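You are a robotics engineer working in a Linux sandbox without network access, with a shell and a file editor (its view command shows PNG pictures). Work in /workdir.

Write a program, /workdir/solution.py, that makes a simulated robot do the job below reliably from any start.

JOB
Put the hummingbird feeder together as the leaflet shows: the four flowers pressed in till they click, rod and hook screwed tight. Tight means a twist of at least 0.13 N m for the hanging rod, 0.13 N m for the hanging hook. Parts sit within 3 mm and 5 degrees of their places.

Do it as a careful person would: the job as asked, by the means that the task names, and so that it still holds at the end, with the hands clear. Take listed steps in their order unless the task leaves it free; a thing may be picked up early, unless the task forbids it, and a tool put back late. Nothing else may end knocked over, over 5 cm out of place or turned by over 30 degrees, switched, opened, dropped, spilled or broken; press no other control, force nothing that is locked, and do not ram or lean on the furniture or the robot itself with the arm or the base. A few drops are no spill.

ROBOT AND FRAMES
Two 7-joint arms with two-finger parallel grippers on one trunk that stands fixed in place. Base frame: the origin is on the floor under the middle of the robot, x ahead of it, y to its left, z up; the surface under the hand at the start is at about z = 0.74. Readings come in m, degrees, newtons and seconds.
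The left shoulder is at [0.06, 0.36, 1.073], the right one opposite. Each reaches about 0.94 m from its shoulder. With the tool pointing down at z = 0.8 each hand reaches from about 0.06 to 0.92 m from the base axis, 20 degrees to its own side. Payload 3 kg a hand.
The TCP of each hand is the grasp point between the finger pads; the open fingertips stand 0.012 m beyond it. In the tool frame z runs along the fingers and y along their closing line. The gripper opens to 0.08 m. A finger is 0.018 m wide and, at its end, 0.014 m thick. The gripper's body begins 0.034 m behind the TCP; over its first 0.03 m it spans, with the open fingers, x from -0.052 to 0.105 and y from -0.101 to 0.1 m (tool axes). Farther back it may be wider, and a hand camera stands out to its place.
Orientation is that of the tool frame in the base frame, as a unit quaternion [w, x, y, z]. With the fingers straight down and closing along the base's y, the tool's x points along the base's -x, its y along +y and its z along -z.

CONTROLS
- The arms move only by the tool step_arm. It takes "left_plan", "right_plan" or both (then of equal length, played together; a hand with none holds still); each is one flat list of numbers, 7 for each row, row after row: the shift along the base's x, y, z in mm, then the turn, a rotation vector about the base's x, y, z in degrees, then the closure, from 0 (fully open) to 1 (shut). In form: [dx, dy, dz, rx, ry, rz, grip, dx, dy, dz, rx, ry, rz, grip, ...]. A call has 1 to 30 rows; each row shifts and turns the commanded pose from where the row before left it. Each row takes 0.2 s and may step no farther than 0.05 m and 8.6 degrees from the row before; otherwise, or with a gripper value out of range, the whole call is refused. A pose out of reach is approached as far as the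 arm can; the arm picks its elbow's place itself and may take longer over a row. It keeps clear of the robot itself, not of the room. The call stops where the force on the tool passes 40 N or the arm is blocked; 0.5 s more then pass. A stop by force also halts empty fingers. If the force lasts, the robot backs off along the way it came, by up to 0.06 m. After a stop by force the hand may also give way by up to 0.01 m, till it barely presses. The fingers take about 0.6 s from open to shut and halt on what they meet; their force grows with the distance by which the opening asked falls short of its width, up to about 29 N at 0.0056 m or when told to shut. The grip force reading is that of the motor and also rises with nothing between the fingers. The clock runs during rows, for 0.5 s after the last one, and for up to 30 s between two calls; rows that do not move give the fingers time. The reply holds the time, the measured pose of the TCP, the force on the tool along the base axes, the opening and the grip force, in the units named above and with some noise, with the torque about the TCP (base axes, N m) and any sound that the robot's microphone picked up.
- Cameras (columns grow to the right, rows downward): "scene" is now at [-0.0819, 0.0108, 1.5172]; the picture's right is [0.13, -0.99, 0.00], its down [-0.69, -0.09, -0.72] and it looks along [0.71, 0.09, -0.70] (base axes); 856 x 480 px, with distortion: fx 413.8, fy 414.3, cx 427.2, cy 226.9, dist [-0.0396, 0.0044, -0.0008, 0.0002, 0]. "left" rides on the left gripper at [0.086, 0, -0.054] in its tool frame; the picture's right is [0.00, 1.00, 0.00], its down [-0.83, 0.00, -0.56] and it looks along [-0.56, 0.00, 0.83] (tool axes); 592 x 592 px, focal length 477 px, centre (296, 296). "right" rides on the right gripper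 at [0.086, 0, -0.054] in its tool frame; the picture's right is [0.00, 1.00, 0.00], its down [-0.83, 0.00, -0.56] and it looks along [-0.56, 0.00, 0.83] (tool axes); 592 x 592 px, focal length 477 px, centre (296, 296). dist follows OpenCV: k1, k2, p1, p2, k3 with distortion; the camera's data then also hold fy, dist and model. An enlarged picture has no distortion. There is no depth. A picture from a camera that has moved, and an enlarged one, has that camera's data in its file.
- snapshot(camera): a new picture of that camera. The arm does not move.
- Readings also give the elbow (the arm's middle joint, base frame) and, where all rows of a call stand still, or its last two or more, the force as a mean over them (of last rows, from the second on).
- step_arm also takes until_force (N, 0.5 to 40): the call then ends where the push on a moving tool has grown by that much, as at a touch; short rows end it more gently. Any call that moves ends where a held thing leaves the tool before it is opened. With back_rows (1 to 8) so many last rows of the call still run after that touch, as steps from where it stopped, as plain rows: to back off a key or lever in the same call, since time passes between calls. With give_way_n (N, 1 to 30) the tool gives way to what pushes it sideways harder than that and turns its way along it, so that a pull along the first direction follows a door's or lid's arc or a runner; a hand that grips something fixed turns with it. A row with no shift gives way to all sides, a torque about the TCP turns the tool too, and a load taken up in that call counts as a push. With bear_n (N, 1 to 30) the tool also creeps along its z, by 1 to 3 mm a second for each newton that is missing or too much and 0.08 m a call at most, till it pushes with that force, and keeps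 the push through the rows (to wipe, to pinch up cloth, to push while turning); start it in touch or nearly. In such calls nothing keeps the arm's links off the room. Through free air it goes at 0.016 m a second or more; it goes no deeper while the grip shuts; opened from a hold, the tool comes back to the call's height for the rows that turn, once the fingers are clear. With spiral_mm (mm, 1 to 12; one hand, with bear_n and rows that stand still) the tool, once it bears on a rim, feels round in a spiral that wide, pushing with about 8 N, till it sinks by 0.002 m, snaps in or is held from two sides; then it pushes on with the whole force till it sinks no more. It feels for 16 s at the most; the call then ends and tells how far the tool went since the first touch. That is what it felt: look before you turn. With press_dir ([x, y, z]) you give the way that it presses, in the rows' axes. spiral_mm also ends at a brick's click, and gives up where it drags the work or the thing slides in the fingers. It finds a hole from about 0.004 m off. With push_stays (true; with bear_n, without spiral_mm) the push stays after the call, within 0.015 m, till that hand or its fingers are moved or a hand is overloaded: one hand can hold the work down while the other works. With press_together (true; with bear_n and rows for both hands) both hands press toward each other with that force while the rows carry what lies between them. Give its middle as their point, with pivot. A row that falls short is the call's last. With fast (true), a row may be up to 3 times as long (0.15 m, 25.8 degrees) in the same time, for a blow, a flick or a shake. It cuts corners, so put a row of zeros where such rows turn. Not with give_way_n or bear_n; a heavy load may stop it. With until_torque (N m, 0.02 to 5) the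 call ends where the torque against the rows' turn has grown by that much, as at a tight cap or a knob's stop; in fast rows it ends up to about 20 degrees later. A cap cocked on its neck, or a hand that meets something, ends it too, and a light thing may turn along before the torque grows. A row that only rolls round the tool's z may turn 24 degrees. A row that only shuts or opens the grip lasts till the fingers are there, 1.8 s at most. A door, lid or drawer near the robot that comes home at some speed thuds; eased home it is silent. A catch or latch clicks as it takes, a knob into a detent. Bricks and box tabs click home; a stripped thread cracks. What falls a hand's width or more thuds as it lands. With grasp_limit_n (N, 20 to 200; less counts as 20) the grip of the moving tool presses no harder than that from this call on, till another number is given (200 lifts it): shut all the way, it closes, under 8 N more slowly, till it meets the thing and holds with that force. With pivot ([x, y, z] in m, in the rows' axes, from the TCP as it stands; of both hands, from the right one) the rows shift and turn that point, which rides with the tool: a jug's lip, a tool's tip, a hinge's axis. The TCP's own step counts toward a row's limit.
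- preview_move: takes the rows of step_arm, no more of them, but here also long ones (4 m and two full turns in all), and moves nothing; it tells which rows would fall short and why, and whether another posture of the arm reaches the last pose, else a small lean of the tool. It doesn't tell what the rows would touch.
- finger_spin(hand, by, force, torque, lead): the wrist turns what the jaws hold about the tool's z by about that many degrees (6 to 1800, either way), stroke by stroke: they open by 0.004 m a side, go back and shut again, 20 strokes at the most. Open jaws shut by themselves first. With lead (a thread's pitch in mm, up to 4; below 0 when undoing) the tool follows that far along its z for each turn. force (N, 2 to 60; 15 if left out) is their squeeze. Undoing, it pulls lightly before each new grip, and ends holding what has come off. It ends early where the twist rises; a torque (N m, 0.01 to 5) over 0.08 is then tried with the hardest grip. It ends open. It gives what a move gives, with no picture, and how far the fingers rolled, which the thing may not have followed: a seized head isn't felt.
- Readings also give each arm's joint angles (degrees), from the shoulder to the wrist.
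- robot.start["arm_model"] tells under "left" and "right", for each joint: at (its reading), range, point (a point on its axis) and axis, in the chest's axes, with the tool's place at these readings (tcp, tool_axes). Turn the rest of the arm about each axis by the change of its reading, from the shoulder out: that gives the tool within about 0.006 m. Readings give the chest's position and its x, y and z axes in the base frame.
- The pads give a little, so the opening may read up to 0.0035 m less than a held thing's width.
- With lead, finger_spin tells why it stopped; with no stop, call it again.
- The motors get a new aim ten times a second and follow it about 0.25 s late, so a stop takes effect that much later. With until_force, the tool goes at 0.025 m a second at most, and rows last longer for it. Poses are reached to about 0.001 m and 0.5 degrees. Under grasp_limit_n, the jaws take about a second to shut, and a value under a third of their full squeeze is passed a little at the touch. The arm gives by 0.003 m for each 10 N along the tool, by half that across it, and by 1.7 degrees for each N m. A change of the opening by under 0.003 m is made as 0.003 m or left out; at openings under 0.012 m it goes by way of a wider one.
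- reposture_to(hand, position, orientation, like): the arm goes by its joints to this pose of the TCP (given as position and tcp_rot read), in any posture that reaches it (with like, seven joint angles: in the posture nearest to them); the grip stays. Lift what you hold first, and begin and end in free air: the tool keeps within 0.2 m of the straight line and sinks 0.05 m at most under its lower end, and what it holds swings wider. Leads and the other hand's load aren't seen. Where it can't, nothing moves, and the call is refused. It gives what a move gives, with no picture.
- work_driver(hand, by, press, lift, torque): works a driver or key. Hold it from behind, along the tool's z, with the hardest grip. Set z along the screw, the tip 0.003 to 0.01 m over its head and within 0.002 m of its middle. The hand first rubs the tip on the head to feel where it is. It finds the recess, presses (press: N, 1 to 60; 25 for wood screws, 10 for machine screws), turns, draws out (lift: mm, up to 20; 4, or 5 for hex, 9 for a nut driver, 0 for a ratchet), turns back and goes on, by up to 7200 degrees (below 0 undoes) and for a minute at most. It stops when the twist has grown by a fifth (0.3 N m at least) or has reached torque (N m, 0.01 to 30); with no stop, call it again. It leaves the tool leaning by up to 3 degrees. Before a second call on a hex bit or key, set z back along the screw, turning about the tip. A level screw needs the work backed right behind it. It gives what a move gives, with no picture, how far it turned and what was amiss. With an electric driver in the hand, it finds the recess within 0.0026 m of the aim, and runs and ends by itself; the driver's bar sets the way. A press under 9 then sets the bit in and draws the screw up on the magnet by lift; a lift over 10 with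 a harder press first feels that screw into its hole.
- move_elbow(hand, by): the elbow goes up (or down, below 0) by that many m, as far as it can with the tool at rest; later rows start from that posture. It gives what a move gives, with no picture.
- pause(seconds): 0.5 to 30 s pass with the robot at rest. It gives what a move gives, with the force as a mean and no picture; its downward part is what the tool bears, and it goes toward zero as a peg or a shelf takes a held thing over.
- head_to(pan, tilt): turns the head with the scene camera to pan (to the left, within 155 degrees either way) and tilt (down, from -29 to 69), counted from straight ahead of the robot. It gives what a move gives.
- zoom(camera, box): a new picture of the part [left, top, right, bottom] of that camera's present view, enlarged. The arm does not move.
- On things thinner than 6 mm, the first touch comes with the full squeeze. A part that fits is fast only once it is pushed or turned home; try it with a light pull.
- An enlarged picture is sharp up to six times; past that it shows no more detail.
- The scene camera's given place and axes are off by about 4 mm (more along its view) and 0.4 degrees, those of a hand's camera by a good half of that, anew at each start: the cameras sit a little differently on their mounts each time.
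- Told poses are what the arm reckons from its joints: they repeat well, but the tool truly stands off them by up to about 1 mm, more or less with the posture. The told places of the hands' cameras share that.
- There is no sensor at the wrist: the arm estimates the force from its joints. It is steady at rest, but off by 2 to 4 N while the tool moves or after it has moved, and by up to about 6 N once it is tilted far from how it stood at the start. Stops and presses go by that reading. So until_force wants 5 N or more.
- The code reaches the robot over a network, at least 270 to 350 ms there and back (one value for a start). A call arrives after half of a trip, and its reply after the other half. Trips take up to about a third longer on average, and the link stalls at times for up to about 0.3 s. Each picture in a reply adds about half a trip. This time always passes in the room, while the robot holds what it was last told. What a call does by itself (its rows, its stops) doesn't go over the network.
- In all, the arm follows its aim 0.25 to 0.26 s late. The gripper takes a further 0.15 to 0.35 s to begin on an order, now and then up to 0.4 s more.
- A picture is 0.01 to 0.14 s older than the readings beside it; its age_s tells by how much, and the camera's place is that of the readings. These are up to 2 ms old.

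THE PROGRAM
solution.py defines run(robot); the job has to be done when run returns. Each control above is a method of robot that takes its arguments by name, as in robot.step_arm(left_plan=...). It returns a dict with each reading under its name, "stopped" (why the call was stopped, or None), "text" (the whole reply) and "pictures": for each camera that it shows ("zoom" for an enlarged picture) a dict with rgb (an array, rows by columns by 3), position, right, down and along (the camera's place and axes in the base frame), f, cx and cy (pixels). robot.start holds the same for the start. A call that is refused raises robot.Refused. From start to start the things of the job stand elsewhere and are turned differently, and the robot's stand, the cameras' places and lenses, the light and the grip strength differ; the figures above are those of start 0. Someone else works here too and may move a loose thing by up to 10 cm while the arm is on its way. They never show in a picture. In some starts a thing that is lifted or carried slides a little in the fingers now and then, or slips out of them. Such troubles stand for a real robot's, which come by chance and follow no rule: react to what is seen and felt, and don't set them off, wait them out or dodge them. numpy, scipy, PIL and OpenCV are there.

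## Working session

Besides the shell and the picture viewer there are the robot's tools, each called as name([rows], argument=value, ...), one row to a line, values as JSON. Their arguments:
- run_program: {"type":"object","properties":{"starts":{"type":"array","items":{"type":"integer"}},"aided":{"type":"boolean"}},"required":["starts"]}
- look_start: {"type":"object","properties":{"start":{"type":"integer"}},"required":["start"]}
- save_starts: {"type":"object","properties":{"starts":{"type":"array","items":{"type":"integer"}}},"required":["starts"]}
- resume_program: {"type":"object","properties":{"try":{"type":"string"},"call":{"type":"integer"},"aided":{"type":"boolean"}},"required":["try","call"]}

Start 0 reads:
clock: 0.0
left_position: [0.5553, 0.1262, 0.9888]
left_tcp_rot: [0.0, -0.001, 1.0, 0.0]
left_force: [-0.1, 0.1, 0.1]
left_wrist_torque: [-0.01, 0.01, 0.01]
left_opening: 0.08
left_finger_force: 0.0
left_joint angles: [20.4, 5.5, 4.9, 124.5, -0.6, 49.9, 25.8]
left_elbow: [0.163, 0.314, 1.3798]
right_position: [0.5797, -0.3802, 1.0672]
right_tcp_rot: [0.0, 0.0, 1.0, 0.0]
right_force: [0.2, 0.0, -0.1]
right_wrist_torque: [0.01, 0.01, 0.01]
right_opening: 0.08
right_finger_force: 0.0
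right_joint angles: [-2.7, -4.4, 0.5, 124.4, 0.0, 60.0, -2.2]
right_elbow: [0.118, -0.3619, 1.3939]
chest position: [-0.0, -0.0, 1.0729]
chest axes: [[1.0, 0.0, 0.0], [0.0, 1.0, 0.0], [0.0, 0.0, 1.0]]
head pan, tilt: [7.5, 44.3]
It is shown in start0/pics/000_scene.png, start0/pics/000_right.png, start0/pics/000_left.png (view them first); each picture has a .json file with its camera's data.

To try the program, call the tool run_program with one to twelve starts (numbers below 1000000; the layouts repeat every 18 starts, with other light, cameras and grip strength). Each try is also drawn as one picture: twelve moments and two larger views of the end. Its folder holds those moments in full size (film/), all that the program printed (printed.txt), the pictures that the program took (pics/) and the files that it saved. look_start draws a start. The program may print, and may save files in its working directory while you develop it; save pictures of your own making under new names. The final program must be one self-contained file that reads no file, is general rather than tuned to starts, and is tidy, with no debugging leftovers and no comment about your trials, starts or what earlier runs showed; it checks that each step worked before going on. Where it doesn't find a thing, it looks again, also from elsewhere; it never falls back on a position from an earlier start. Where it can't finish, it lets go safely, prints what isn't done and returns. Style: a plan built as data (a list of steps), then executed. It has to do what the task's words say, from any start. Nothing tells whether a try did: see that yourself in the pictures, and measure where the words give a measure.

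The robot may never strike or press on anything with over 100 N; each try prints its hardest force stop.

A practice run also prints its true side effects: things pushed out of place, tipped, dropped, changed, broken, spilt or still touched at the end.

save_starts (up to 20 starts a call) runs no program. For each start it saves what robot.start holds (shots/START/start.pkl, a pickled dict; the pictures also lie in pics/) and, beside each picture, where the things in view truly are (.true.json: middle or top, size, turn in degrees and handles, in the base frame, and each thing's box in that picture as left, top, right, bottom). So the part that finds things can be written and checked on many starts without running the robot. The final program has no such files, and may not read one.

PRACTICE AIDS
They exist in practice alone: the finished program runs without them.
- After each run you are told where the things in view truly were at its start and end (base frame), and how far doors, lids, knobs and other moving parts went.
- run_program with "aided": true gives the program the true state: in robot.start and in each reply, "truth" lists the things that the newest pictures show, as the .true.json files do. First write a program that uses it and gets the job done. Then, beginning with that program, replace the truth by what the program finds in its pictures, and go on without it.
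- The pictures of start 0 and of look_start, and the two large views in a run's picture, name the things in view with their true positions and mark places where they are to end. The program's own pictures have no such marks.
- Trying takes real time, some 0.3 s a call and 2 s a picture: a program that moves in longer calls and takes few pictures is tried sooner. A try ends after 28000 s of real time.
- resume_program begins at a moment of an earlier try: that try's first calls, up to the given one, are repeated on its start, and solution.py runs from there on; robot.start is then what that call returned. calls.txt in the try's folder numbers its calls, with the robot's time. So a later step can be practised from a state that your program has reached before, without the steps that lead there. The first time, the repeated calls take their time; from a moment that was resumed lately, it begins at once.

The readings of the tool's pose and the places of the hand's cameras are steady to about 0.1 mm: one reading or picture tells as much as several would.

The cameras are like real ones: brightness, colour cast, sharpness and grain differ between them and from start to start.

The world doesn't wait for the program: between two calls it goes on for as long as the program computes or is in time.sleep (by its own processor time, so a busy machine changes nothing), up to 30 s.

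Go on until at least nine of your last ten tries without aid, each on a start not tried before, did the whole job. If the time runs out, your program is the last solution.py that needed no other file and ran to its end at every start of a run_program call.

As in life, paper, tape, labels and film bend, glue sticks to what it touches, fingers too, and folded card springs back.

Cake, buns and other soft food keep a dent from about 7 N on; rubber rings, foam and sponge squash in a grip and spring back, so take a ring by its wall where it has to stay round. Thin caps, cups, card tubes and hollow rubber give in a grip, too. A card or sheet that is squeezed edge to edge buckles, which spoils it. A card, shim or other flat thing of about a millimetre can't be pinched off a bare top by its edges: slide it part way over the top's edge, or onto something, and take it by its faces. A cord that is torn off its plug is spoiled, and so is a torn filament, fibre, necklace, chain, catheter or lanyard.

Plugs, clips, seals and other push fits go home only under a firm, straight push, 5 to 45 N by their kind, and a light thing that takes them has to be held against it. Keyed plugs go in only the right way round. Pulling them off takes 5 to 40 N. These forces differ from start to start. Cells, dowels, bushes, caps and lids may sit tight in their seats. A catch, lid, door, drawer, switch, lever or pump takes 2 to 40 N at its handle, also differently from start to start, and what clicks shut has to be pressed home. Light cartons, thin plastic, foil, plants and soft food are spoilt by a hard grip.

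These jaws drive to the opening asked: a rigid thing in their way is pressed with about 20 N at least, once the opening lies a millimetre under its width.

```bash
cd /workdir; ls -laR . | head -50; cat start0/pics/*.json; nproc; free -g; python3 -c "import cv2, scipy, numpy; print(cv2.__version__, scipy.__version__, numpy.__version__)"; python3 --version; pip list 2>/dev/null
```

```text
.:
total 16
drwxr-xr-x  4 agent agent 4096 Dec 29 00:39 .
drwxr-xr-x 22 root  root  4096 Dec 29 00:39 ..
drwxr-xr-x  2 agent agent 4096 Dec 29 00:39 pics
drwxr-xr-x  3 agent agent 4096 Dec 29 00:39 start0

./pics:
total 8
drwxr-xr-x 2 agent agent 4096 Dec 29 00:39 .
drwxr-xr-x 4 agent agent 4096 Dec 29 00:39 ..

./start0:
total 12
drwxr-xr-x 3 agent agent 4096 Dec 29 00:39 .
drwxr-xr-x 4 agent agent 4096 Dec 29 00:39 ..
drwxr-xr-x 2 agent agent 4096 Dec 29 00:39 pics

./start0/pics:
total 1512
drwxr-xr-x 2 agent agent   4096 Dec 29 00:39 .
drwxr-xr-x 3 agent agent   4096 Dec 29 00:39 ..
-rw-r--r-- 1 agent agent    197 Jan  1  1970 000_left.json
-rw-r--r-- 1 agent agent 465495 Jan  1  1970 000_left.png
-rw-r--r-- 1 agent agent    198 Jan  1  1970 000_right.json
-rw-r--r-- 1 agent agent 448997 Jan  1  1970 000_right.png
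-rw-r--r-- 1 agent agent    276 Jan  1  1970 000_scene.json
-rw-r--r-- 1 agent agent 607519 Jan  1  1970 000_scene.png
{"position": [0.4694, 0.1258, 1.0432], "right": [-0.0007, 1.0, -0.0021], "down": [0.8258, 0.0018, 0.5639], "along": [0.5639, -0.0013, -0.8258], "f": 476.7, "cx": 296.0, "cy": 296.0, "age_s": 0.038}{"position": [0.4942, -0.3812, 1.1218], "right": [0.0014, 1.0, -0.0018], "down": [0.8259, -0.0002, 0.5638], "along": [0.5638, -0.0022, -0.8259], "f": 476.7, "cx": 296.0, "cy": 296.0, "age_s": 0.036}{"position": [-0.0819, 0.0108, 1.5172], "right": [0.1308, -0.9914, 0.0], "down": [-0.692, -0.0913, -0.7161], "along": [0.7099, 0.0936, -0.698], "f": 413.8, "cx": 427.2, "cy": 226.9, "fy": 414.3, "dist": [-0.0396, 0.0044, -0.0008, 0.0002, 0], "model": "radial", "age_s": 0.047}2
               total        used        free      shared  buff/cache   available
Mem:               3           0           3           0           0           3
Swap:              0           0           0
4.12.0 1.16.1 2.3.5
Python 3.13.15
```

View /workdir/start0/pics/000_scene.png

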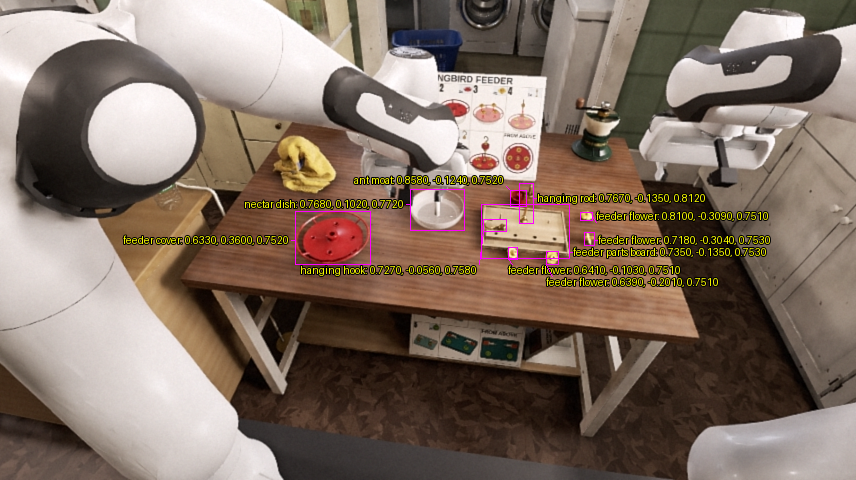

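View /workdir/start0/pics/000_left.png

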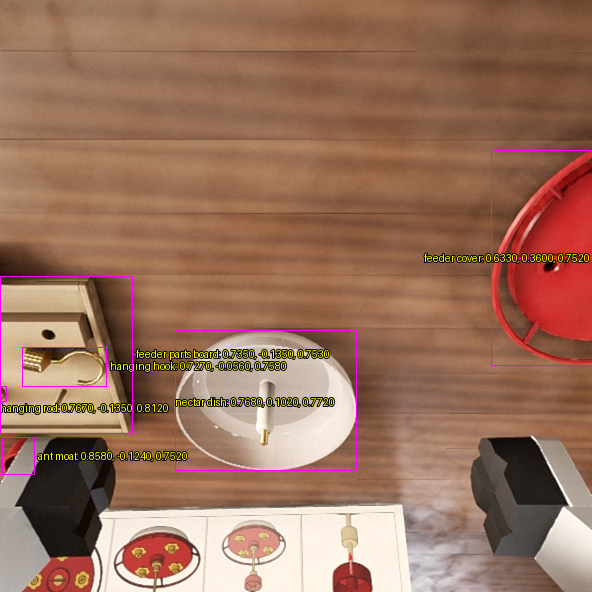

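View /workdir/start0/pics/000_right.png

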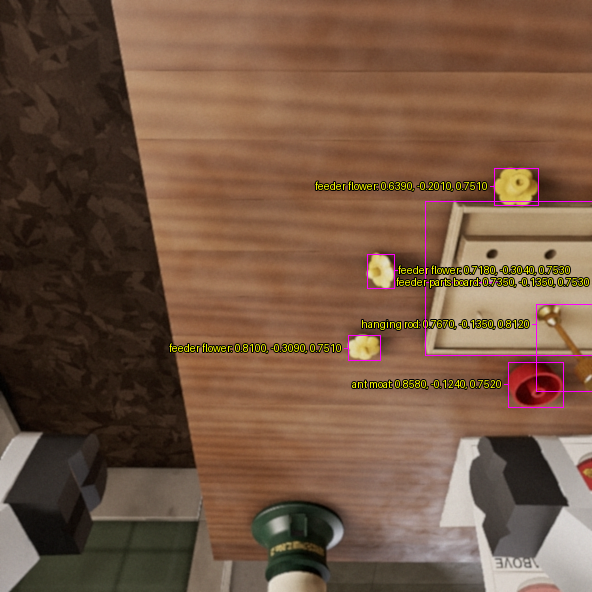

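save_starts(starts=[0,1,2,3,4,5,6,7,8,9,10,11,12,13,14,15,16,17])

```text
shots/0: start.pkl, pics/000_scene.true.json, pics/000_right.true.json, pics/000_left.true.json
shots/1: start.pkl, pics/000_scene.true.json, pics/000_right.true.json, pics/000_left.true.json
shots/2: start.pkl, pics/000_scene.true.json, pics/000_right.true.json, pics/000_left.true.json
shots/3: start.pkl, pics/000_scene.true.json, pics/000_right.true.json, pics/000_left.true.json
shots/4: start.pkl, pics/000_scene.true.json, pics/000_right.true.json, pics/000_left.true.json
shots/5: start.pkl, pics/000_scene.true.json, pics/000_right.true.json, pics/000_left.true.json
shots/6: start.pkl, pics/000_scene.true.json, pics/000_right.true.json, pics/000_left.true.json
shots/7: start.pkl, pics/000_scene.true.json, pics/000_right.true.json, pics/000_left.true.json
shots/8: start.pkl, pics/000_scene.true.json, pics/000_right.true.json, pics/000_left.true.json
shots/9: start.pkl, pics/000_scene.true.json, pics/000_right.true.json, pics/000_left.true.json
shots/10: start.pkl, pics/000_scene.true.json, pics/000_right.true.json, pics/000_left.true.json
shots/11: start.pkl, pics/000_scene.true.json, pics/000_right.true.json, pics/000_left.true.json
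shots/12: start.pkl, pics/000_scene.true.json, pics/000_right.true.json, pics/000_left.true.json
shots/13: start.pkl, pics/000_scene.true.json, pics/000_right.true.json, pics/000_left.true.json
shots/14: start.pkl, pics/000_scene.true.json, pics/000_right.true.json, pics/000_left.true.json
shots/15: start.pkl, pics/000_scene.true.json, pics/000_right.true.json, pics/000_left.true.json
shots/16: start.pkl, pics/000_scene.true.json, pics/000_right.true.json, pics/000_left.true.json
shots/17: start.pkl, pics/000_scene.true.json, pics/000_right.true.json, pics/000_left.true.json
```

```bash
cd /workdir; ls -R shots | head -40; cat shots/0/pics/*scene*.true.json; python3 -c "
import pickle
d=pickle.load(open('shots/0/start.pkl','rb'))
for k,v in d.items():
    if k=='pictures':
        for c,p in v.items(): print(c,{a:(b if a!='rgb' else b.shape) for a,b in p.items()})
    else: print(k,':',v)
"
```

```text
shots:
0
1
10
11
12
13
14
15
16
17
2
3
4
5
6
7
8
9

shots/0:
pics
start.pkl

shots/0/pics:
000_left.json
000_left.png
000_left.true.json
000_right.json
000_right.png
000_right.true.json
000_scene.json
000_scene.png
000_scene.true.json

shots/1:
pics
start.pkl

shots/1/pics:
{"time_s": 0.0, "things": [{"name": "nectar dish", "centre": [0.768, 0.102, 0.772], "size": [0.148, 0.148, 0.064], "yaw": -135.0, "tilt": 0, "foot_top_z": [0.74, 0.804], "box": [410, 189, 464, 230]}, {"name": "feeder cover", "centre": [0.633, 0.36, 0.752], "size": [0.192, 0.192, 0.024], "yaw": -82.0, "tilt": 0, "foot_top_z": [0.74, 0.764], "box": [295, 211, 370, 264]}, {"name": "ant moat", "centre": [0.858, -0.124, 0.752], "size": [0.05, 0.05, 0.025], "yaw": -72.0, "tilt": 0, "foot_top_z": [0.74, 0.765], "box": [510, 190, 526, 206]}, {"name": "feeder flower", "centre": [0.641, -0.103, 0.751], "size":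 [0.029, 0.029, 0.023], "yaw": -128.0, "tilt": 42, "foot_top_z": [0.731, 0.77], "box": [508, 247, 517, 259]}, {"name": "feeder flower", "centre": [0.718, -0.304, 0.753], "size": [0.029, 0.029, 0.023], "yaw": 149.0, "tilt": 122, "foot_top_z": [0.729, 0.776], "box": [584, 232, 594, 245]}, {"name": "feeder flower", "centre": [0.639, -0.201, 0.751], "size": [0.029, 0.029, 0.023], "yaw": -6.0, "tilt": 42, "foot_top_z": [0.73, 0.771], "box": [546, 251, 558, 264]}, {"name": "feeder flower", "centre": [0.81, -0.309, 0.751], "size": [0.029, 0.029, 0.023], "yaw": 44.0, "tilt": 180, "foot_top_z": [0.74, 0.763], "box": [580, 212, 592, 220]}, {"name": "hanging rod", "centre": [0.767, -0.135, 0.812], "size": [0.022, 0.022, 0.129], "yaw": -90.0, "tilt": 0, "foot_top_z": [0.748, 0.877], "box": [519, 183, 533, 223]}, {"name": "hanging hook", "centre": [0.727, -0.056, 0.758], "size": [0.035, 0.022, 0.06], "yaw": 161.0, "tilt": 91, "foot_top_z": [0.743, 0.773], "box": [483, 219, 506, 231]}, {"name": "feeder parts board", "centre": [0.735, -0.135, 0.753], "size": [0.22, 0.16, 0.026], "yaw": -90.0, "tilt": 0, "foot_top_z": [0.74, 0.766], "box": [481, 204, 569, 258]}]}stopped : None
text : clock: 0.0
left_position: [0.5553, 0.1262, 0.9888]
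left_tcp_rot: [0.0, -0.001, 1.0, 0.0]
left_force: [-0.1, 0.1, 0.1]
left_wrist_torque: [-0.01, 0.01, 0.01]
left_opening: 0.08
left_finger_force: 0.0
left_joint angles: [20.4, 5.5, 4.9, 124.5, -0.6, 49.9, 25.8]
left_elbow: [0.163, 0.314, 1.3798]
right_position: [0.5797, -0.3802, 1.0672]
right_tcp_rot: [0.0, 0.0, 1.0, 0.0]
right_force: [0.2, 0.0, -0.1]
right_wrist_torque: [0.01, 0.01, 0.01]
right_opening: 0.08
right_finger_force: 0.0
right_joint angles: [-2.7, -4.4, 0.5, 124.4, 0.0, 60.0, -2.2]
right_elbow: [0.118, -0.3619, 1.3939]
chest position: [-0.0, -0.0, 1.0729]
chest axes: [[1.0, 0.0, 0.0], [0.0, 1.0, 0.0], [0.0, 0.0, 1.0]]
head pan, tilt: [7.5, 44.3]
clock : 0.0
left_position : [0.5553, 0.1262, 0.9888]
left_tcp_rot : [0.0, -0.001, 1.0, 0.0]
left_force : [-0.1, 0.1, 0.1]
left_wrist_torque : [-0.01, 0.01, 0.01]
left_opening : 0.08
left_finger_force : 0.0
left_joint angles : [20.4, 5.5, 4.9, 124.5, -0.6, 49.9, 25.8]
left_elbow : [0.163, 0.314, 1.3798]
right_position : [0.5797, -0.3802, 1.0672]
right_tcp_rot : [0.0, 0.0, 1.0, 0.0]
right_force : [0.2, 0.0, -0.1]
right_wrist_torque : [0.01, 0.01, 0.01]
right_opening : 0.08
right_finger_force : 0.0
right_joint angles : [-2.7, -4.4, 0.5, 124.4, 0.0, 60.0, -2.2]
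right_elbow : [0.118, -0.3619, 1.3939]
chest position : [-0.0, -0.0, 1.0729]
chest axes : [[1.0, 0.0, 0.0], [0.0, 1.0, 0.0], [0.0, 0.0, 1.0]]
head pan, tilt : [7.5, 44.3]
scene {'position': array([-0.0819,  0.0108,  1.5172]), 'right': array([ 0.1308, -0.9914,  0.    ]), 'down': array([-0.692 , -0.0913, -0.7161]), 'along': array([ 0.7099,  0.0936, -0.698 ]), 'f': 413.8, 'cx': 427.2, 'cy': 226.9, 'fy': 414.3, 'dist': array([-0.0396,  0.0044, -0.0008,  0.0002,  0.    ]), 'model': 'radial', 'age_s': 0.047, 'rgb': (480, 856, 3)}
right {'position': array([ 0.4942, -0.3812,  1.1218]), 'right': array([ 0.0014,  1.    , -0.0018]), 'down': array([ 8.259e-01, -2.000e-04,  5.638e-01]), 'along': array([ 0.5638, -0.0022, -0.8259]), 'f': 476.7, 'cx': 296.0, 'cy': 296.0, 'age_s': 0.036, 'rgb': (592, 592, 3)}
left {'position': array([0.4694, 0.1258, 1.0432]), 'right': array([-7.0e-04,  1.0e+00, -2.1e-03]), 'down': array([0.8258, 0.0018, 0.5639]), 'along': array([ 0.5639, -0.0013, -0.8258]), 'f': 476.7, 'cx': 296.0, 'cy': 296.0, 'age_s': 0.038, 'rgb': (592, 592, 3)}
arm_model : {'left': {'at': [20.44, 5.53, 4.91, 124.53, -0.6, 49.92, 25.8], 'range': [[-164.0, 164.0], [-99.0, 99.0], [-164.0, 164.0], [6.0, 174.0], [-164.0, 164.0], [-33.0, 179.0], [-209.0, 119.0]], 'point': [[0.06, 0.36, 0.0], [0.06, 0.36, 0.0], [0.0885, 0.3494, 0.3145], [0.1627, 0.3142, 0.3066], [0.4758, 0.1644, 0.1227], [0.4758, 0.1644, 0.1227], [0.5551, 0.1261, 0.0158]], 'axis': [[0.0, 0.0, -1.0], [0.3492, 0.937, 0.0], [-0.0903, 0.0337, -0.9953], [0.4277, 0.9039, -0.0082], [-0.6897, 0.3323, 0.6433], [0.4338, 0.901, -0.0002], [-0.0005, 0.0005, 1.0]], 'slides': [False, False, False, False, False, False, False], 'tcp': [0.5552, 0.1261, -0.0842], 'tool_axes': [[-1.0, -0.0016, -0.0005], [-0.0016, 1.0, -0.0005], [0.0005, -0.0005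, -1.0]]}, 'right': {'at': [-2.69, -4.38, 0.45, 124.37, 0.04, 59.98, -2.23], 'range': [[-164.0, 164.0], [-99.0, 99.0], [-164.0, 164.0], [6.0, 174.0], [-164.0, 164.0], [-33.0, 179.0], [-209.0, 119.0]], 'point': [[0.06, -0.36, 0.0], [0.06, -0.36, 0.0], [0.0359, -0.3589, 0.3151], [0.1181, -0.3621, 0.3214], [0.4916, -0.3767, 0.2009], [0.4916, -0.3767, 0.2009], [0.5796, -0.3802, 0.094]], 'axis': [[0.0, 0.0, 1.0], [0.0469, 0.9989, 0.0], [-0.0763, 0.0036, 0.9971], [0.039, 0.9992, -0.0006], [0.8655, -0.0341, -0.4998], [0.0393, 0.9992, 0.0], [0.0006, -0.0001, -1.0]], 'slides': [False, False, False, False, False, False, False], 'tcp': [0.5797, -0.3802, -0.006], 'tool_axes': [[-1.0, 0.0004, -0.0006], [0.0004, 1.0, -0.0001], [0.0006, -0.0001, -1.0]]}}
```

```bash
cd /workdir; python3 -c "
import json,pickle
for s in range(18):
    t=json.load(open(f'shots/{s}/pics/000_scene.true.json'))['things']
    d=pickle.load(open(f'shots/{s}/start.pkl','rb'))
    print('---',s, d['left_position'],d['right_position'],d['head pan, tilt'],d['chest position'], d['pictures']['scene']['position'])
    for x in t: print('  ',x['name'][:16].ljust(16),x['centre'],x['size'],x['yaw'],x['tilt'],x['foot_top_z'][0])
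"
python3 -c "
import cv2,numpy as np,pickle
for k in range(3):
    ims=[pickle.load(open(f'/workdir/shots/{s}/start.pkl','rb'))['pictures']['scene']['rgb'][:,:,::-1] for s in range(6*k,6*k+6)]
    cv2.imwrite(f'/workdir/m{k}.png',np.vstack([np.hstack(ims[i:i+2]) for i in (0,2,4)]))
"
```

```text
--- 0 [0.5553, 0.1262, 0.9888] [0.5797, -0.3802, 1.0672] [7.5, 44.3] [-0.0, -0.0, 1.0729] [-0.0819  0.0108  1.5172]
   nectar dish      [0.768, 0.102, 0.772] [0.148, 0.148, 0.064] -135.0 0 0.74
   feeder cover     [0.633, 0.36, 0.752] [0.192, 0.192, 0.024] -82.0 0 0.74
   ant moat         [0.858, -0.124, 0.752] [0.05, 0.05, 0.025] -72.0 0 0.74
   feeder flower    [0.641, -0.103, 0.751] [0.029, 0.029, 0.023] -128.0 42 0.731
   feeder flower    [0.718, -0.304, 0.753] [0.029, 0.029, 0.023] 149.0 122 0.729
   feeder flower    [0.639, -0.201, 0.751] [0.029, 0.029, 0.023] -6.0 42 0.73
   feeder flower    [0.81, -0.309, 0.751] [0.029, 0.029, 0.023] 44.0 180 0.74
   hanging rod      [0.767, -0.135, 0.812] [0.022, 0.022, 0.129] -90.0 0 0.748
   hanging hook     [0.727, -0.056, 0.758] [0.035, 0.022, 0.06] 161.0 91 0.743
   feeder parts boa [0.735, -0.135, 0.753] [0.22, 0.16, 0.026] -90.0 0 0.74
--- 1 [0.63, 0.2744, 1.072] [0.6024, -0.2678, 1.077] [7.5, 44.0] [0.0001, -0.0002, 1.0729] [-0.0817  0.0108  1.5175]
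   nectar dish      [0.787, 0.116, 0.772] [0.148, 0.148, 0.064] -88.0 0 0.74
   feeder cover     [0.655, 0.334, 0.752] [0.192, 0.192, 0.024] -101.0 0 0.74
   ant moat         [0.767, -0.073, 0.76] [0.05, 0.05, 0.025] -90.0 0 0.748
   feeder flower    [0.678, 0.029, 0.753] [0.029, 0.029, 0.023] 14.0 122 0.732
   feeder flower    [0.638, -0.12, 0.751] [0.029, 0.029, 0.023] 171.0 0 0.74
   feeder flower    [0.827, -0.26, 0.751] [0.029, 0.029, 0.023] 171.0 0 0.74
   feeder flower    [0.641, -0.163, 0.751] [0.029, 0.029, 0.023] -82.0 42 0.728
   hanging rod      [0.767, -0.135, 0.812] [0.022, 0.022, 0.129] -90.0 0 0.748
   hanging hook     [0.671, -0.219, 0.778] [0.035, 0.022, 0.06] -43.0 0 0.748
   feeder parts boa [0.735, -0.135, 0.753] [0.22, 0.16, 0.026] -90.0 0 0.74
--- 2 [0.5774, 0.2661, 1.0533] [0.603, -0.1557, 1.0288] [0.3, 44.0] [0.0, -0.0001, 1.0729] [-8.1000e-02  5.0000e-04  1.5175e+00]
   nectar dish      [0.807, 0.232, 0.772] [0.148, 0.148, 0.064] 80.0 0 0.74
   feeder cover     [0.793, 0.449, 0.752] [0.192, 0.192, 0.024] 78.0 0 0.74
   ant moat         [0.872, 0.087, 0.752] [0.05, 0.05, 0.025] 145.0 0 0.74
   feeder flower    [0.801, -0.114, 0.751] [0.029, 0.029, 0.023] 43.0 42 0.73
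   feeder flower    [0.64, 0.077, 0.751] [0.029, 0.029, 0.023] -128.0 42 0.728
   feeder flower    [0.638, -0.008, 0.751] [0.029, 0.029, 0.023] -108.0 42 0.728
   feeder flower    [0.67, -0.069, 0.76] [0.029, 0.029, 0.023] 83.0 51 0.74
   hanging rod      [0.767, 0.015, 0.812] [0.022, 0.022, 0.129] -90.0 0 0.748
   hanging hook     [0.732, 0.025, 0.756] [0.035, 0.022, 0.06] 149.0 99 0.737
   feeder parts boa [0.735, 0.015, 0.753] [0.22, 0.16, 0.026] -90.0 0 0.74
--- 3 [0.5451, 0.2728, 1.0462] [0.5652, -0.2167, 0.9968] [11.1, 44.7] [-0.0001, 0.0, 1.073] [-0.0831  0.0158  1.5166]
   nectar dish      [0.739, 0.157, 0.772] [0.148, 0.148, 0.064] 0.0 0 0.74
   feeder cover     [0.762, 0.367, 0.752] [0.192, 0.192, 0.024] 84.0 0 0.74
   ant moat         [0.766, -0.029, 0.76] [0.05, 0.05, 0.025] -91.0 0 0.748
   feeder flower    [0.723, -0.085, 0.759] [0.029, 0.029, 0.023] 91.0 42 0.738
   feeder flower    [0.636, 0.002, 0.751] [0.029, 0.029, 0.023] -67.0 42 0.73
   feeder flower    [0.778, 0.083, 0.751] [0.029, 0.029, 0.023] -108.0 180 0.74
   feeder flower    [0.635, -0.177, 0.751] [0.029, 0.029, 0.023] -99.0 42 0.73
   hanging rod      [0.766, -0.091, 0.812] [0.022, 0.022, 0.129] -91.0 0 0.748
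   hanging hook     [0.763, -0.183, 0.756] [0.035, 0.022, 0.06] -94.0 98 0.737
   feeder parts boa [0.734, -0.091, 0.753] [0.22, 0.16, 0.026] -91.0 0 0.74
--- 4 [0.6098, 0.1549, 1.0809] [0.5143, -0.3009, 1.0026] [9.3, 45.1] [0.0002, 0.0001, 1.073] [-0.0829  0.0132  1.5161]
   nectar dish      [0.76, 0.075, 0.772] [0.148, 0.148, 0.064] 5.0 0 0.74
   feeder cover     [0.664, 0.35, 0.752] [0.192, 0.192, 0.024] -50.0 0 0.74
   ant moat         [0.858, -0.061, 0.752] [0.05, 0.05, 0.025] -67.0 0 0.74
   feeder flower    [0.642, -0.017, 0.751] [0.029, 0.029, 0.023] 129.0 42 0.73
   feeder flower    [0.727, -0.061, 0.759] [0.029, 0.029, 0.023] -154.0 42 0.736
   feeder flower    [0.637, -0.108, 0.751] [0.029, 0.029, 0.023] 112.0 0 0.74
   feeder flower    [0.672, -0.186, 0.759] [0.029, 0.029, 0.023] -118.0 42 0.736
   hanging rod      [0.767, -0.135, 0.812] [0.022, 0.022, 0.129] -90.0 0 0.748
   hanging hook     [0.776, -0.23, 0.759] [0.035, 0.022, 0.06] -78.0 90 0.745
   feeder parts boa [0.735, -0.135, 0.753] [0.22, 0.16, 0.026] -90.0 0 0.74
--- 5 [0.5201, 0.2321, 1.0398] [0.6068, -0.2242, 0.9967] [14.7, 43.8] [-0.0, -0.0001, 1.0731] [-0.0835  0.021   1.5178]
   nectar dish      [0.776, 0.177, 0.772] [0.148, 0.148, 0.064] 31.0 0 0.74
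   feeder cover     [0.616, 0.441, 0.752] [0.192, 0.192, 0.024] 23.0 0 0.74
   ant moat         [0.848, -0.019, 0.752] [0.05, 0.05, 0.025] -139.0 0 0.74
   feeder flower    [0.714, -0.214, 0.751] [0.029, 0.029, 0.023] 79.0 0 0.74
   feeder flower    [0.787, -0.248, 0.751] [0.029, 0.029, 0.023] 44.0 180 0.74
   feeder flower    [0.724, -0.158, 0.759] [0.029, 0.029, 0.023] -109.0 42 0.738
   feeder flower    [0.64, -0.043, 0.751] [0.029, 0.029, 0.023] 50.0 0 0.74
   hanging rod      [0.767, -0.085, 0.812] [0.022, 0.022, 0.129] -90.0 0 0.748
   hanging hook     [0.767, -0.127, 0.756] [0.035, 0.022, 0.06] -147.0 98 0.737
   feeder parts boa [0.735, -0.085, 0.753] [0.22, 0.16, 0.026] -90.0 0 0.74
--- 6 [0.557, 0.2581, 1.0233] [0.4791, -0.2643, 1.0076] [9.2, 43.6] [-0.0001, 0.0001, 1.073] [-0.0817  0.0134  1.5183]
   nectar dish      [0.774, 0.117, 0.772] [0.148, 0.148, 0.064] 2.0 0 0.74
   feeder cover     [0.672, 0.372, 0.752] [0.192, 0.192, 0.024] 92.0 0 0.74
   ant moat         [0.767, -0.073, 0.76] [0.05, 0.05, 0.025] -90.0 0 0.748
   feeder flower    [0.671, -0.141, 0.759] [0.029, 0.029, 0.023] -175.0 41 0.74
   feeder flower    [0.793, 0.022, 0.751] [0.029, 0.029, 0.023] 173.0 180 0.74
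   feeder flower    [0.816, -0.303, 0.753] [0.029, 0.029, 0.023] 139.0 122 0.732
   feeder flower    [0.649, -0.016, 0.751] [0.029, 0.029, 0.023] 65.0 42 0.73
   hanging rod      [0.767, -0.135, 0.812] [0.022, 0.022, 0.129] -90.0 0 0.748
   hanging hook     [0.736, -0.211, 0.756] [0.035, 0.022, 0.06] -30.0 98 0.737
   feeder parts boa [0.735, -0.135, 0.753] [0.22, 0.16, 0.026] -90.0 0 0.74
--- 7 [0.5709, 0.172, 1.0806] [0.468, -0.2471, 1.0779] [7.4, 43.8] [0.0, -0.0001, 1.0732] [-0.0816  0.0107  1.5179]
   nectar dish      [0.778, 0.176, 0.772] [0.148, 0.148, 0.064] -106.0 0 0.74
   feeder cover     [0.647, 0.431, 0.752] [0.192, 0.192, 0.024] 160.0 0 0.74
   ant moat         [0.861, -0.125, 0.752] [0.05, 0.05, 0.025] -158.0 0 0.74
   feeder flower    [0.763, 0.042, 0.751] [0.029, 0.029, 0.023] -81.0 0 0.74
   feeder flower    [0.64, -0.04, 0.751] [0.029, 0.029, 0.023] -123.0 0 0.74
   feeder flower    [0.835, -0.194, 0.751] [0.029, 0.029, 0.023] -91.0 0 0.74
   feeder flower    [0.732, -0.21, 0.751] [0.029, 0.029, 0.023] 61.0 0 0.74
   hanging rod      [0.767, -0.085, 0.812] [0.022, 0.022, 0.129] -90.0 0 0.748
   hanging hook     [0.64, -0.173, 0.754] [0.035, 0.022, 0.06] 114.0 84 0.739
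--- 8 [0.4906, 0.188, 1.0919] [0.5664, -0.1889, 1.0758] [7.9, 44.4] [-0.0001, -0.0001, 1.0732] [-0.0821  0.0113  1.517 ]
   nectar dish      [0.759, 0.155, 0.772] [0.148, 0.148, 0.064] -72.0 0 0.74
   feeder cover     [0.725, 0.36, 0.752] [0.192, 0.192, 0.024] -90.0 0 0.74
   ant moat         [0.767, -0.023, 0.76] [0.05, 0.05, 0.025] -90.0 0 0.748
   feeder flower    [0.582, -0.015, 0.753] [0.029, 0.029, 0.023] 120.0 122 0.732
   feeder flower    [0.758, -0.174, 0.759] [0.029, 0.029, 0.023] -117.0 0 0.748
   feeder flower    [0.635, -0.121, 0.751] [0.029, 0.029, 0.023] 44.0 0 0.74
   feeder flower    [0.722, 0.001, 0.759] [0.029, 0.029, 0.023] -12.0 42 0.738
   hanging rod      [0.767, -0.085, 0.812] [0.022, 0.022, 0.129] -90.0 0 0.748
   hanging hook     [0.832, -0.13, 0.748] [0.035, 0.022, 0.06] -176.0 98 0.729
   feeder parts boa [0.735, -0.085, 0.753] [0.22, 0.16, 0.026] -90.0 0 0.74
--- 9 [0.5712, 0.2213, 1.0413] [0.4729, -0.2563, 0.9891] [7.4, 42.9] [-0.0001, 0.0, 1.073] [-0.0809  0.0109  1.5192]
   nectar dish      [0.813, 0.115, 0.772] [0.148, 0.148, 0.064] -20.0 0 0.74
   feeder cover     [0.672, 0.374, 0.752] [0.192, 0.192, 0.024] 79.0 0 0.74
   ant moat         [0.856, -0.13, 0.752] [0.05, 0.05, 0.025] -7.0 0 0.74
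   feeder flower    [0.673, -0.26, 0.751] [0.029, 0.029, 0.023] 156.0 42 0.73
   feeder flower    [0.605, -0.132, 0.751] [0.029, 0.029, 0.023] 52.0 180 0.74
   feeder flower    [0.786, -0.21, 0.759] [0.029, 0.029, 0.023] -17.0 42 0.738
   feeder flower    [0.638, -0.035, 0.751] [0.029, 0.029, 0.023] -38.0 0 0.74
   hanging rod      [0.767, -0.135, 0.812] [0.022, 0.022, 0.129] -90.0 0 0.748
   hanging hook     [0.807, -0.263, 0.748] [0.035, 0.022, 0.06] 78.0 100 0.729
   feeder parts boa [0.735, -0.135, 0.753] [0.22, 0.16, 0.026] -90.0 0 0.74
--- 10 [0.4971, 0.2189, 1.0119] [0.489, -0.2133, 1.0317] [4.5, 44.3] [-0.0001, -0.0001, 1.0728] [-0.0815  0.0065  1.5172]
   nectar dish      [0.796, 0.116, 0.772] [0.148, 0.148, 0.064] -179.0 0 0.74
   feeder cover     [0.654, 0.348, 0.752] [0.192, 0.192, 0.024] 19.0 0 0.74
   ant moat         [0.869, -0.105, 0.752] [0.05, 0.05, 0.025] 119.0 0 0.74
   feeder flower    [0.647, 0.042, 0.751] [0.029, 0.029, 0.023] -97.0 0 0.74
   feeder flower    [0.657, -0.011, 0.765] [0.029, 0.029, 0.023] 175.0 0 0.754
   feeder flower    [0.789, -0.164, 0.759] [0.029, 0.029, 0.023] 44.0 42 0.736
   feeder flower    [0.681, -0.21, 0.751] [0.029, 0.029, 0.023] 50.0 0 0.74
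   hanging rod      [0.767, -0.085, 0.812] [0.022, 0.022, 0.129] -90.0 0 0.748
   hanging hook     [0.639, -0.078, 0.75] [0.035, 0.022, 0.06] 178.0 94 0.73
   feeder parts boa [0.735, -0.085, 0.753] [0.22, 0.16, 0.026] -90.0 0 0.74
--- 11 [0.5726, 0.1527, 0.9854] [0.4897, -0.1895, 1.0259] [12.3, 46.3] [0.0001, 0.0001, 1.0731] [-0.0848  0.0173  1.5143]
   nectar dish      [0.766, 0.155, 0.772] [0.148, 0.148, 0.064] -93.0 0 0.74
   feeder cover     [0.64, 0.352, 0.752] [0.192, 0.192, 0.024] -87.0 0 0.74
   ant moat         [0.85, -0.014, 0.752] [0.05, 0.05, 0.025] -136.0 0 0.74
   feeder flower    [0.667, -0.11, 0.759] [0.029, 0.029, 0.023] 178.0 0 0.748
   feeder flower    [0.637, -0.163, 0.751] [0.029, 0.029, 0.023] -38.0 0 0.74
   feeder flower    [0.863, -0.144, 0.751] [0.029, 0.029, 0.023] 176.0 180 0.74
   feeder flower    [0.703, -0.234, 0.751] [0.029, 0.029, 0.023] -105.0 180 0.74
   hanging rod      [0.767, -0.085, 0.812] [0.022, 0.022, 0.129] -90.0 0 0.748
   hanging hook     [0.824, -0.2, 0.754] [0.035, 0.022, 0.06] -121.0 84 0.739
   feeder parts boa [0.735, -0.085, 0.753] [0.22, 0.16, 0.026] -90.0 0 0.74
--- 12 [0.5886, 0.2562, 1.0863] [0.616, -0.2118, 1.0564] [17.2, 46.0] [-0.0001, -0.0, 1.073] [-0.0863  0.024   1.5148]
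   nectar dish      [0.771, 0.203, 0.772] [0.148, 0.148, 0.064] 89.0 0 0.74
   feeder cover     [0.632, 0.452, 0.752] [0.192, 0.192, 0.024] 116.0 0 0.74
   ant moat         [0.855, -0.015, 0.752] [0.05, 0.05, 0.025] -9.0 0 0.74
   feeder flower    [0.685, 0.069, 0.765] [0.029, 0.029, 0.023] 63.0 7 0.752
   feeder flower    [0.603, -0.036, 0.751] [0.029, 0.029, 0.023] -43.0 180 0.74
   feeder flower    [0.766, 0.072, 0.765] [0.029, 0.029, 0.023] -29.0 0 0.754
   feeder flower    [0.68, -0.203, 0.753] [0.029, 0.029, 0.023] 40.0 122 0.729
   hanging rod      [0.767, -0.035, 0.812] [0.022, 0.022, 0.129] -90.0 0 0.748
   hanging hook     [0.828, -0.121, 0.753] [0.035, 0.022, 0.06] -159.0 86 0.734
   feeder parts boa [0.735, -0.035, 0.753] [0.22, 0.16, 0.026] -90.0 0 0.74
--- 13 [0.5047, 0.1857, 0.9971] [0.6068, -0.3146, 1.0457] [5.1, 43.5] [-0.0, -0.0001, 1.0729] [-0.0809  0.0075  1.5184]
   nectar dish      [0.745, 0.145, 0.772] [0.148, 0.148, 0.064] -90.0 0 0.74
   feeder cover     [0.688, 0.354, 0.752] [0.192, 0.192, 0.024] 7.0 0 0.74
   ant moat         [0.773, -0.024, 0.76] [0.05, 0.05, 0.025] -92.0 0 0.748
   feeder flower    [0.693, 0.072, 0.751] [0.029, 0.029, 0.023] -147.0 180 0.74
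   feeder flower    [0.831, -0.215, 0.751] [0.029, 0.029, 0.023] -51.0 0 0.74
   feeder flower    [0.64, -0.091, 0.751] [0.029, 0.029, 0.023] 13.0 0 0.74
   feeder flower    [0.661, -0.149, 0.765] [0.029, 0.029, 0.023] -106.0 0 0.754
   hanging rod      [0.771, -0.085, 0.812] [0.022, 0.022, 0.129] -92.0 0 0.748
   hanging hook     [0.78, 0.036, 0.754] [0.035, 0.022, 0.06] 31.0 84 0.74
   feeder parts boa [0.739, -0.084, 0.753] [0.22, 0.16, 0.026] -92.0 0 0.74
--- 14 [0.5118, 0.2832, 1.054] [0.5181, -0.2185, 1.0008] [11.4, 42.4] [-0.0001, 0.0001, 1.0731] [-0.0815  0.0167  1.5199]
   nectar dish      [0.839, 0.178, 0.772] [0.148, 0.148, 0.064] -96.0 0 0.74
   feeder cover     [0.666, 0.464, 0.752] [0.192, 0.192, 0.024] -32.0 0 0.74
   ant moat         [0.817, 0.027, 0.76] [0.05, 0.05, 0.025] -90.0 0 0.748
   feeder flower    [0.687, 0.075, 0.751] [0.029, 0.029, 0.023] 127.0 0 0.74
   feeder flower    [0.805, -0.196, 0.751] [0.029, 0.029, 0.023] -58.0 180 0.74
   feeder flower    [0.656, -0.061, 0.751] [0.029, 0.029, 0.023] 152.0 180 0.74
   feeder flower    [0.774, -0.078, 0.759] [0.029, 0.029, 0.023] -44.0 42 0.736
   hanging rod      [0.817, -0.035, 0.812] [0.022, 0.022, 0.129] -90.0 0 0.748
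   hanging hook     [0.721, -0.015, 0.778] [0.035, 0.022, 0.06] 45.0 0 0.748
   feeder parts boa [0.785, -0.035, 0.753] [0.22, 0.16, 0.026] -90.0 0 0.74
--- 15 [0.554, 0.2127, 0.9949] [0.5718, -0.2296, 1.0621] [10.4, 43.1] [-0.0001, -0.0001, 1.073] [-0.0817  0.0152  1.5189]
   nectar dish      [0.816, 0.179, 0.772] [0.148, 0.148, 0.064] -90.0 0 0.74
   feeder cover     [0.674, 0.412, 0.752] [0.192, 0.192, 0.024] -98.0 0 0.74
   ant moat         [0.767, -0.023, 0.76] [0.05, 0.05, 0.025] -90.0 0 0.748
   feeder flower    [0.696, -0.059, 0.762] [0.029, 0.029, 0.023] -65.0 0 0.751
   feeder flower    [0.831, -0.176, 0.751] [0.029, 0.029, 0.023] 164.0 0 0.74
   feeder flower    [0.636, -0.146, 0.751] [0.029, 0.029, 0.023] -30.0 0 0.74
   feeder flower    [0.717, -0.243, 0.751] [0.029, 0.029, 0.023] -79.0 180 0.74
   hanging rod      [0.767, -0.085, 0.812] [0.022, 0.022, 0.129] -90.0 0 0.748
   hanging hook     [0.767, -0.153, 0.778] [0.035, 0.022, 0.06] -90.0 0 0.748
   feeder parts boa [0.735, -0.085, 0.753] [0.22, 0.16, 0.026] -90.0 0 0.74
--- 16 [0.5228, 0.1941, 1.019] [0.5044, -0.219, 1.0453] [11.1, 44.3] [-0.0001, -0.0, 1.0732] [-0.0828  0.0161  1.5172]
   nectar dish      [0.743, 0.128, 0.772] [0.148, 0.148, 0.064] -86.0 0 0.74
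   feeder cover     [0.69, 0.356, 0.752] [0.192, 0.192, 0.024] -114.0 0 0.74
   ant moat         [0.767, -0.023, 0.76] [0.05, 0.05, 0.025] -90.0 0 0.748
   feeder flower    [0.667, 0.008, 0.759] [0.029, 0.029, 0.023] 162.0 0 0.748
   feeder flower    [0.64, -0.085, 0.751] [0.029, 0.029, 0.023] -59.0 0 0.74
   feeder flower    [0.608, -0.135, 0.751] [0.029, 0.029, 0.023] 130.0 180 0.74
   feeder flower    [0.639, -0.208, 0.751] [0.029, 0.029, 0.023] 12.0 0 0.74
   hanging rod      [0.767, -0.085, 0.812] [0.022, 0.022, 0.129] -90.0 0 0.748
   hanging hook     [0.733, -0.16, 0.756] [0.035, 0.022, 0.06] -9.0 98 0.737
   feeder parts boa [0.735, -0.085, 0.753] [0.22, 0.16, 0.026] -90.0 0 0.74
--- 17 [0.5703, 0.208, 1.0928] [0.5021, -0.2214, 0.9948] [4.9, 43.1] [-0.0, 0.0002, 1.073] [-0.0806  0.0071  1.5189]
   nectar dish      [0.806, 0.071, 0.772] [0.148, 0.148, 0.064] -167.0 0 0.74
   feeder cover     [0.674, 0.361, 0.752] [0.192, 0.192, 0.024] -20.0 0 0.74
   ant moat         [0.767, -0.123, 0.76] [0.05, 0.05, 0.025] -90.0 0 0.748
   feeder flower    [0.771, -0.233, 0.759] [0.029, 0.029, 0.023] 132.0 0 0.748
   feeder flower    [0.634, -0.153, 0.751] [0.029, 0.029, 0.023] 80.0 42 0.728
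   feeder flower    [0.662, -0.266, 0.76] [0.029, 0.029, 0.023] -164.0 30 0.741
   feeder flower    [0.721, -0.06, 0.751] [0.029, 0.029, 0.023] 169.0 0 0.74
   hanging rod      [0.767, -0.185, 0.812] [0.022, 0.022, 0.129] -90.0 0 0.748
   hanging hook     [0.741, -0.314, 0.748] [0.035, 0.022, 0.06] 87.0 98 0.729
   feeder parts boa [0.735, -0.185, 0.753] [0.22, 0.16, 0.026] -90.0 0 0.74
```

View /workdir/m0.png

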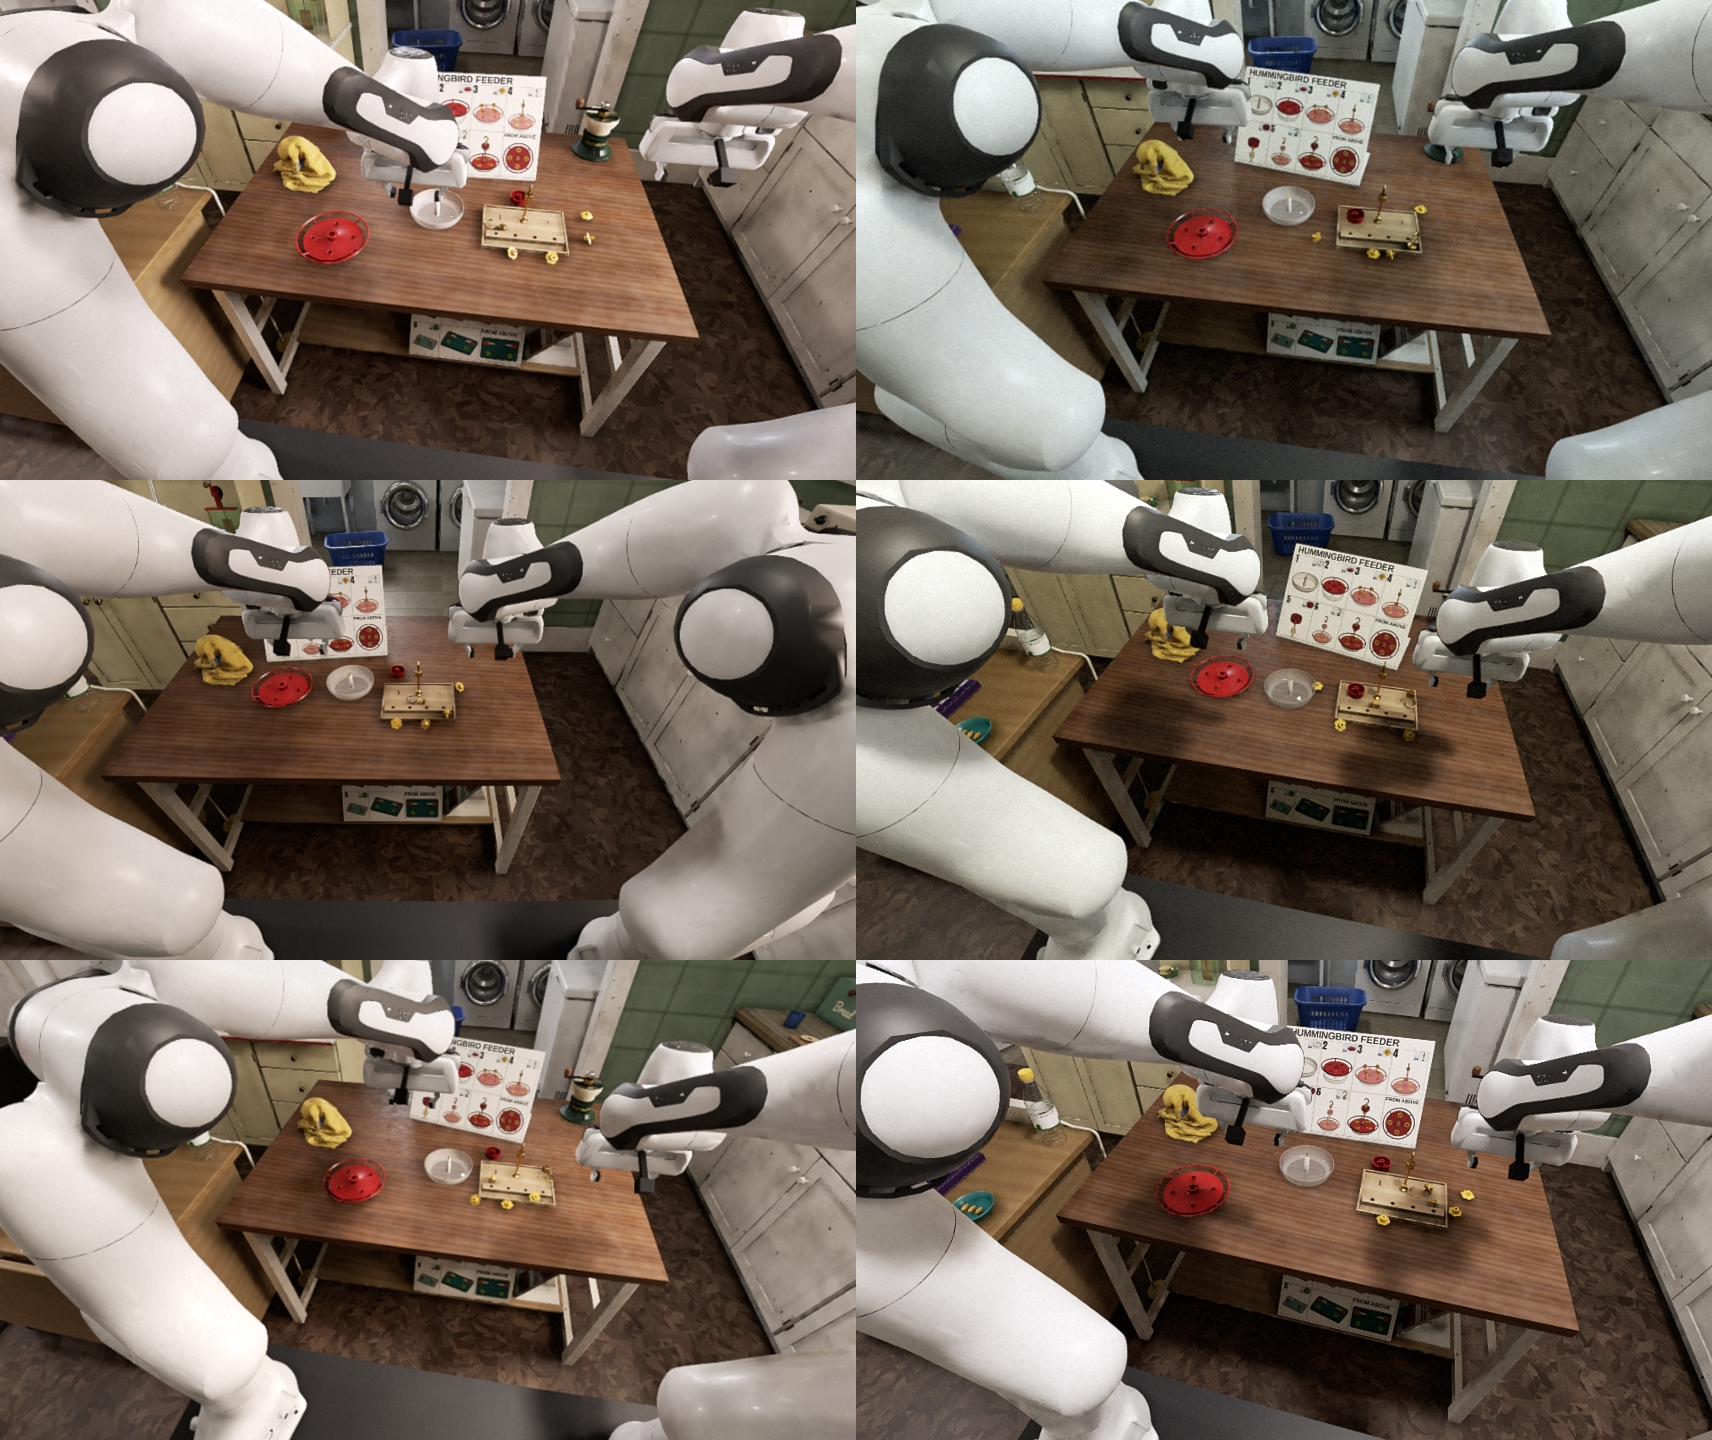

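```bash
cd /workdir; mkdir -p dev; cat > dev/base.py <<'EOF'
import numpy as np, cv2, pickle
from scipy.spatial.transform import Rotation as Rot

def quat_R(q): return Rot.from_quat([q[1],q[2],q[3],q[0]]).as_matrix()
def R_quat(R):
    q=Rot.from_matrix(R).as_quat(); return [float(q[3]),float(q[0]),float(q[1]),float(q[2])]
def rz(a): return Rot.from_euler('z',a,degrees=True).as_matrix()
def ry(a): return Rot.from_euler('y',a,degrees=True).as_matrix()
def rx(a): return Rot.from_euler('x',a,degrees=True).as_matrix()
DOWN=np.diag([-1.,1,-1])
class Bot:
    def __init__(s,robot):
        s.r=robot; s.last=robot.start; s.grip={h:(0. if s.last[h+'_opening']>0.07 else 1.) for h in('left','right')}; s.n=0
    def pose(s,h): return np.array(s.last[h+'_position']),quat_R(s.last[h+'_tcp_rot'])
    def call(s,name,**kw):
        r=getattr(s.r,name)(**kw)
        if 'left_position' in r: s.last=r
        return r
    def move(s,h,p=None,R=None,grip=None,step=0.04,turn=7.5,**kw):
        p0,R0=s.pose(h)
        p=p0 if p is None else np.array(p,float); R=R0 if R is None else R
        if grip is not None: s.grip[h]=grip
        rv=Rot.from_matrix(R@R0.T).as_rotvec(degrees=True); d=p-p0
        n=int(max(1,np.ceil(np.linalg.norm(d)/step),np.ceil(np.linalg.norm(rv)/turn)))
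        row=[*(d*1000/n),*(rv/n),s.grip[h]]
        k=0
        while k<n:
            m=min(30,n-k); r=s.call('step_arm',**{h+'_plan':[float(x) for x in row]*m},**kw); k+=m
            if r['stopped']: print('STOP',r['stopped']); break
        return r
    def save(s,name,pic):
        pickle.dump({k:v for k,v in pic.items()},open(name+'.pkl','wb'))
        cv2.imwrite(name+'.png',pic['rgb'][:,:,::-1])
def project(pic,P):
    d=np.asarray(P,float)-pic['position']; z=d@pic['along']
    return np.stack([pic['cx']+pic['f']*(d@pic['right'])/z,pic['cy']+pic.get('fy',pic['f'])*(d@pic['down'])/z],-1)
EOF
cat dev/base.py > solution.py; cat >> solution.py <<'EOF'
def run(robot):
    b=Bot(robot)
    r=b.move('left',[0.45,0.40,1.1]); print(r['text']); print(r.keys(), r['pictures'].keys())
    r=b.move('right',[0.45,-0.40,1.1])
    r=b.call('snapshot',camera='scene'); print(r['text'])
    for i,box in enumerate([[385,60,535,190],[390,75,465,130],[450,80,530,140],[378,120,460,175],[445,130,525,185]]):
        r=b.call('zoom',camera='scene',box=box); z=r['pictures']['zoom']; print(r['text'],{k:(v if k!='rgb' else v.shape) for k,v in z.items()})
        b.save(f'leaf{i}',z)
    # leaflet with the right hand camera
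    R=ry(-25)@DOWN
    r=b.move('right',[0.70,0.03,1.0],R); print(r['text'])
    r=b.call('snapshot',camera='right'); b.save('hl',r['pictures']['right'])
    for i,box in enumerate([[0,0,296,296],[296,0,592,296],[0,296,296,592],[296,296,592,592]]):
        r=b.call('zoom',camera='right',box=box); z=r['pictures']['zoom']; print({k:(v if k!='rgb' else v.shape) for k,v in z.items()})
        b.save(f'hl{i}',z)
    print(robot.start.get('truth'))
EOF
```

```text
(no output)
```

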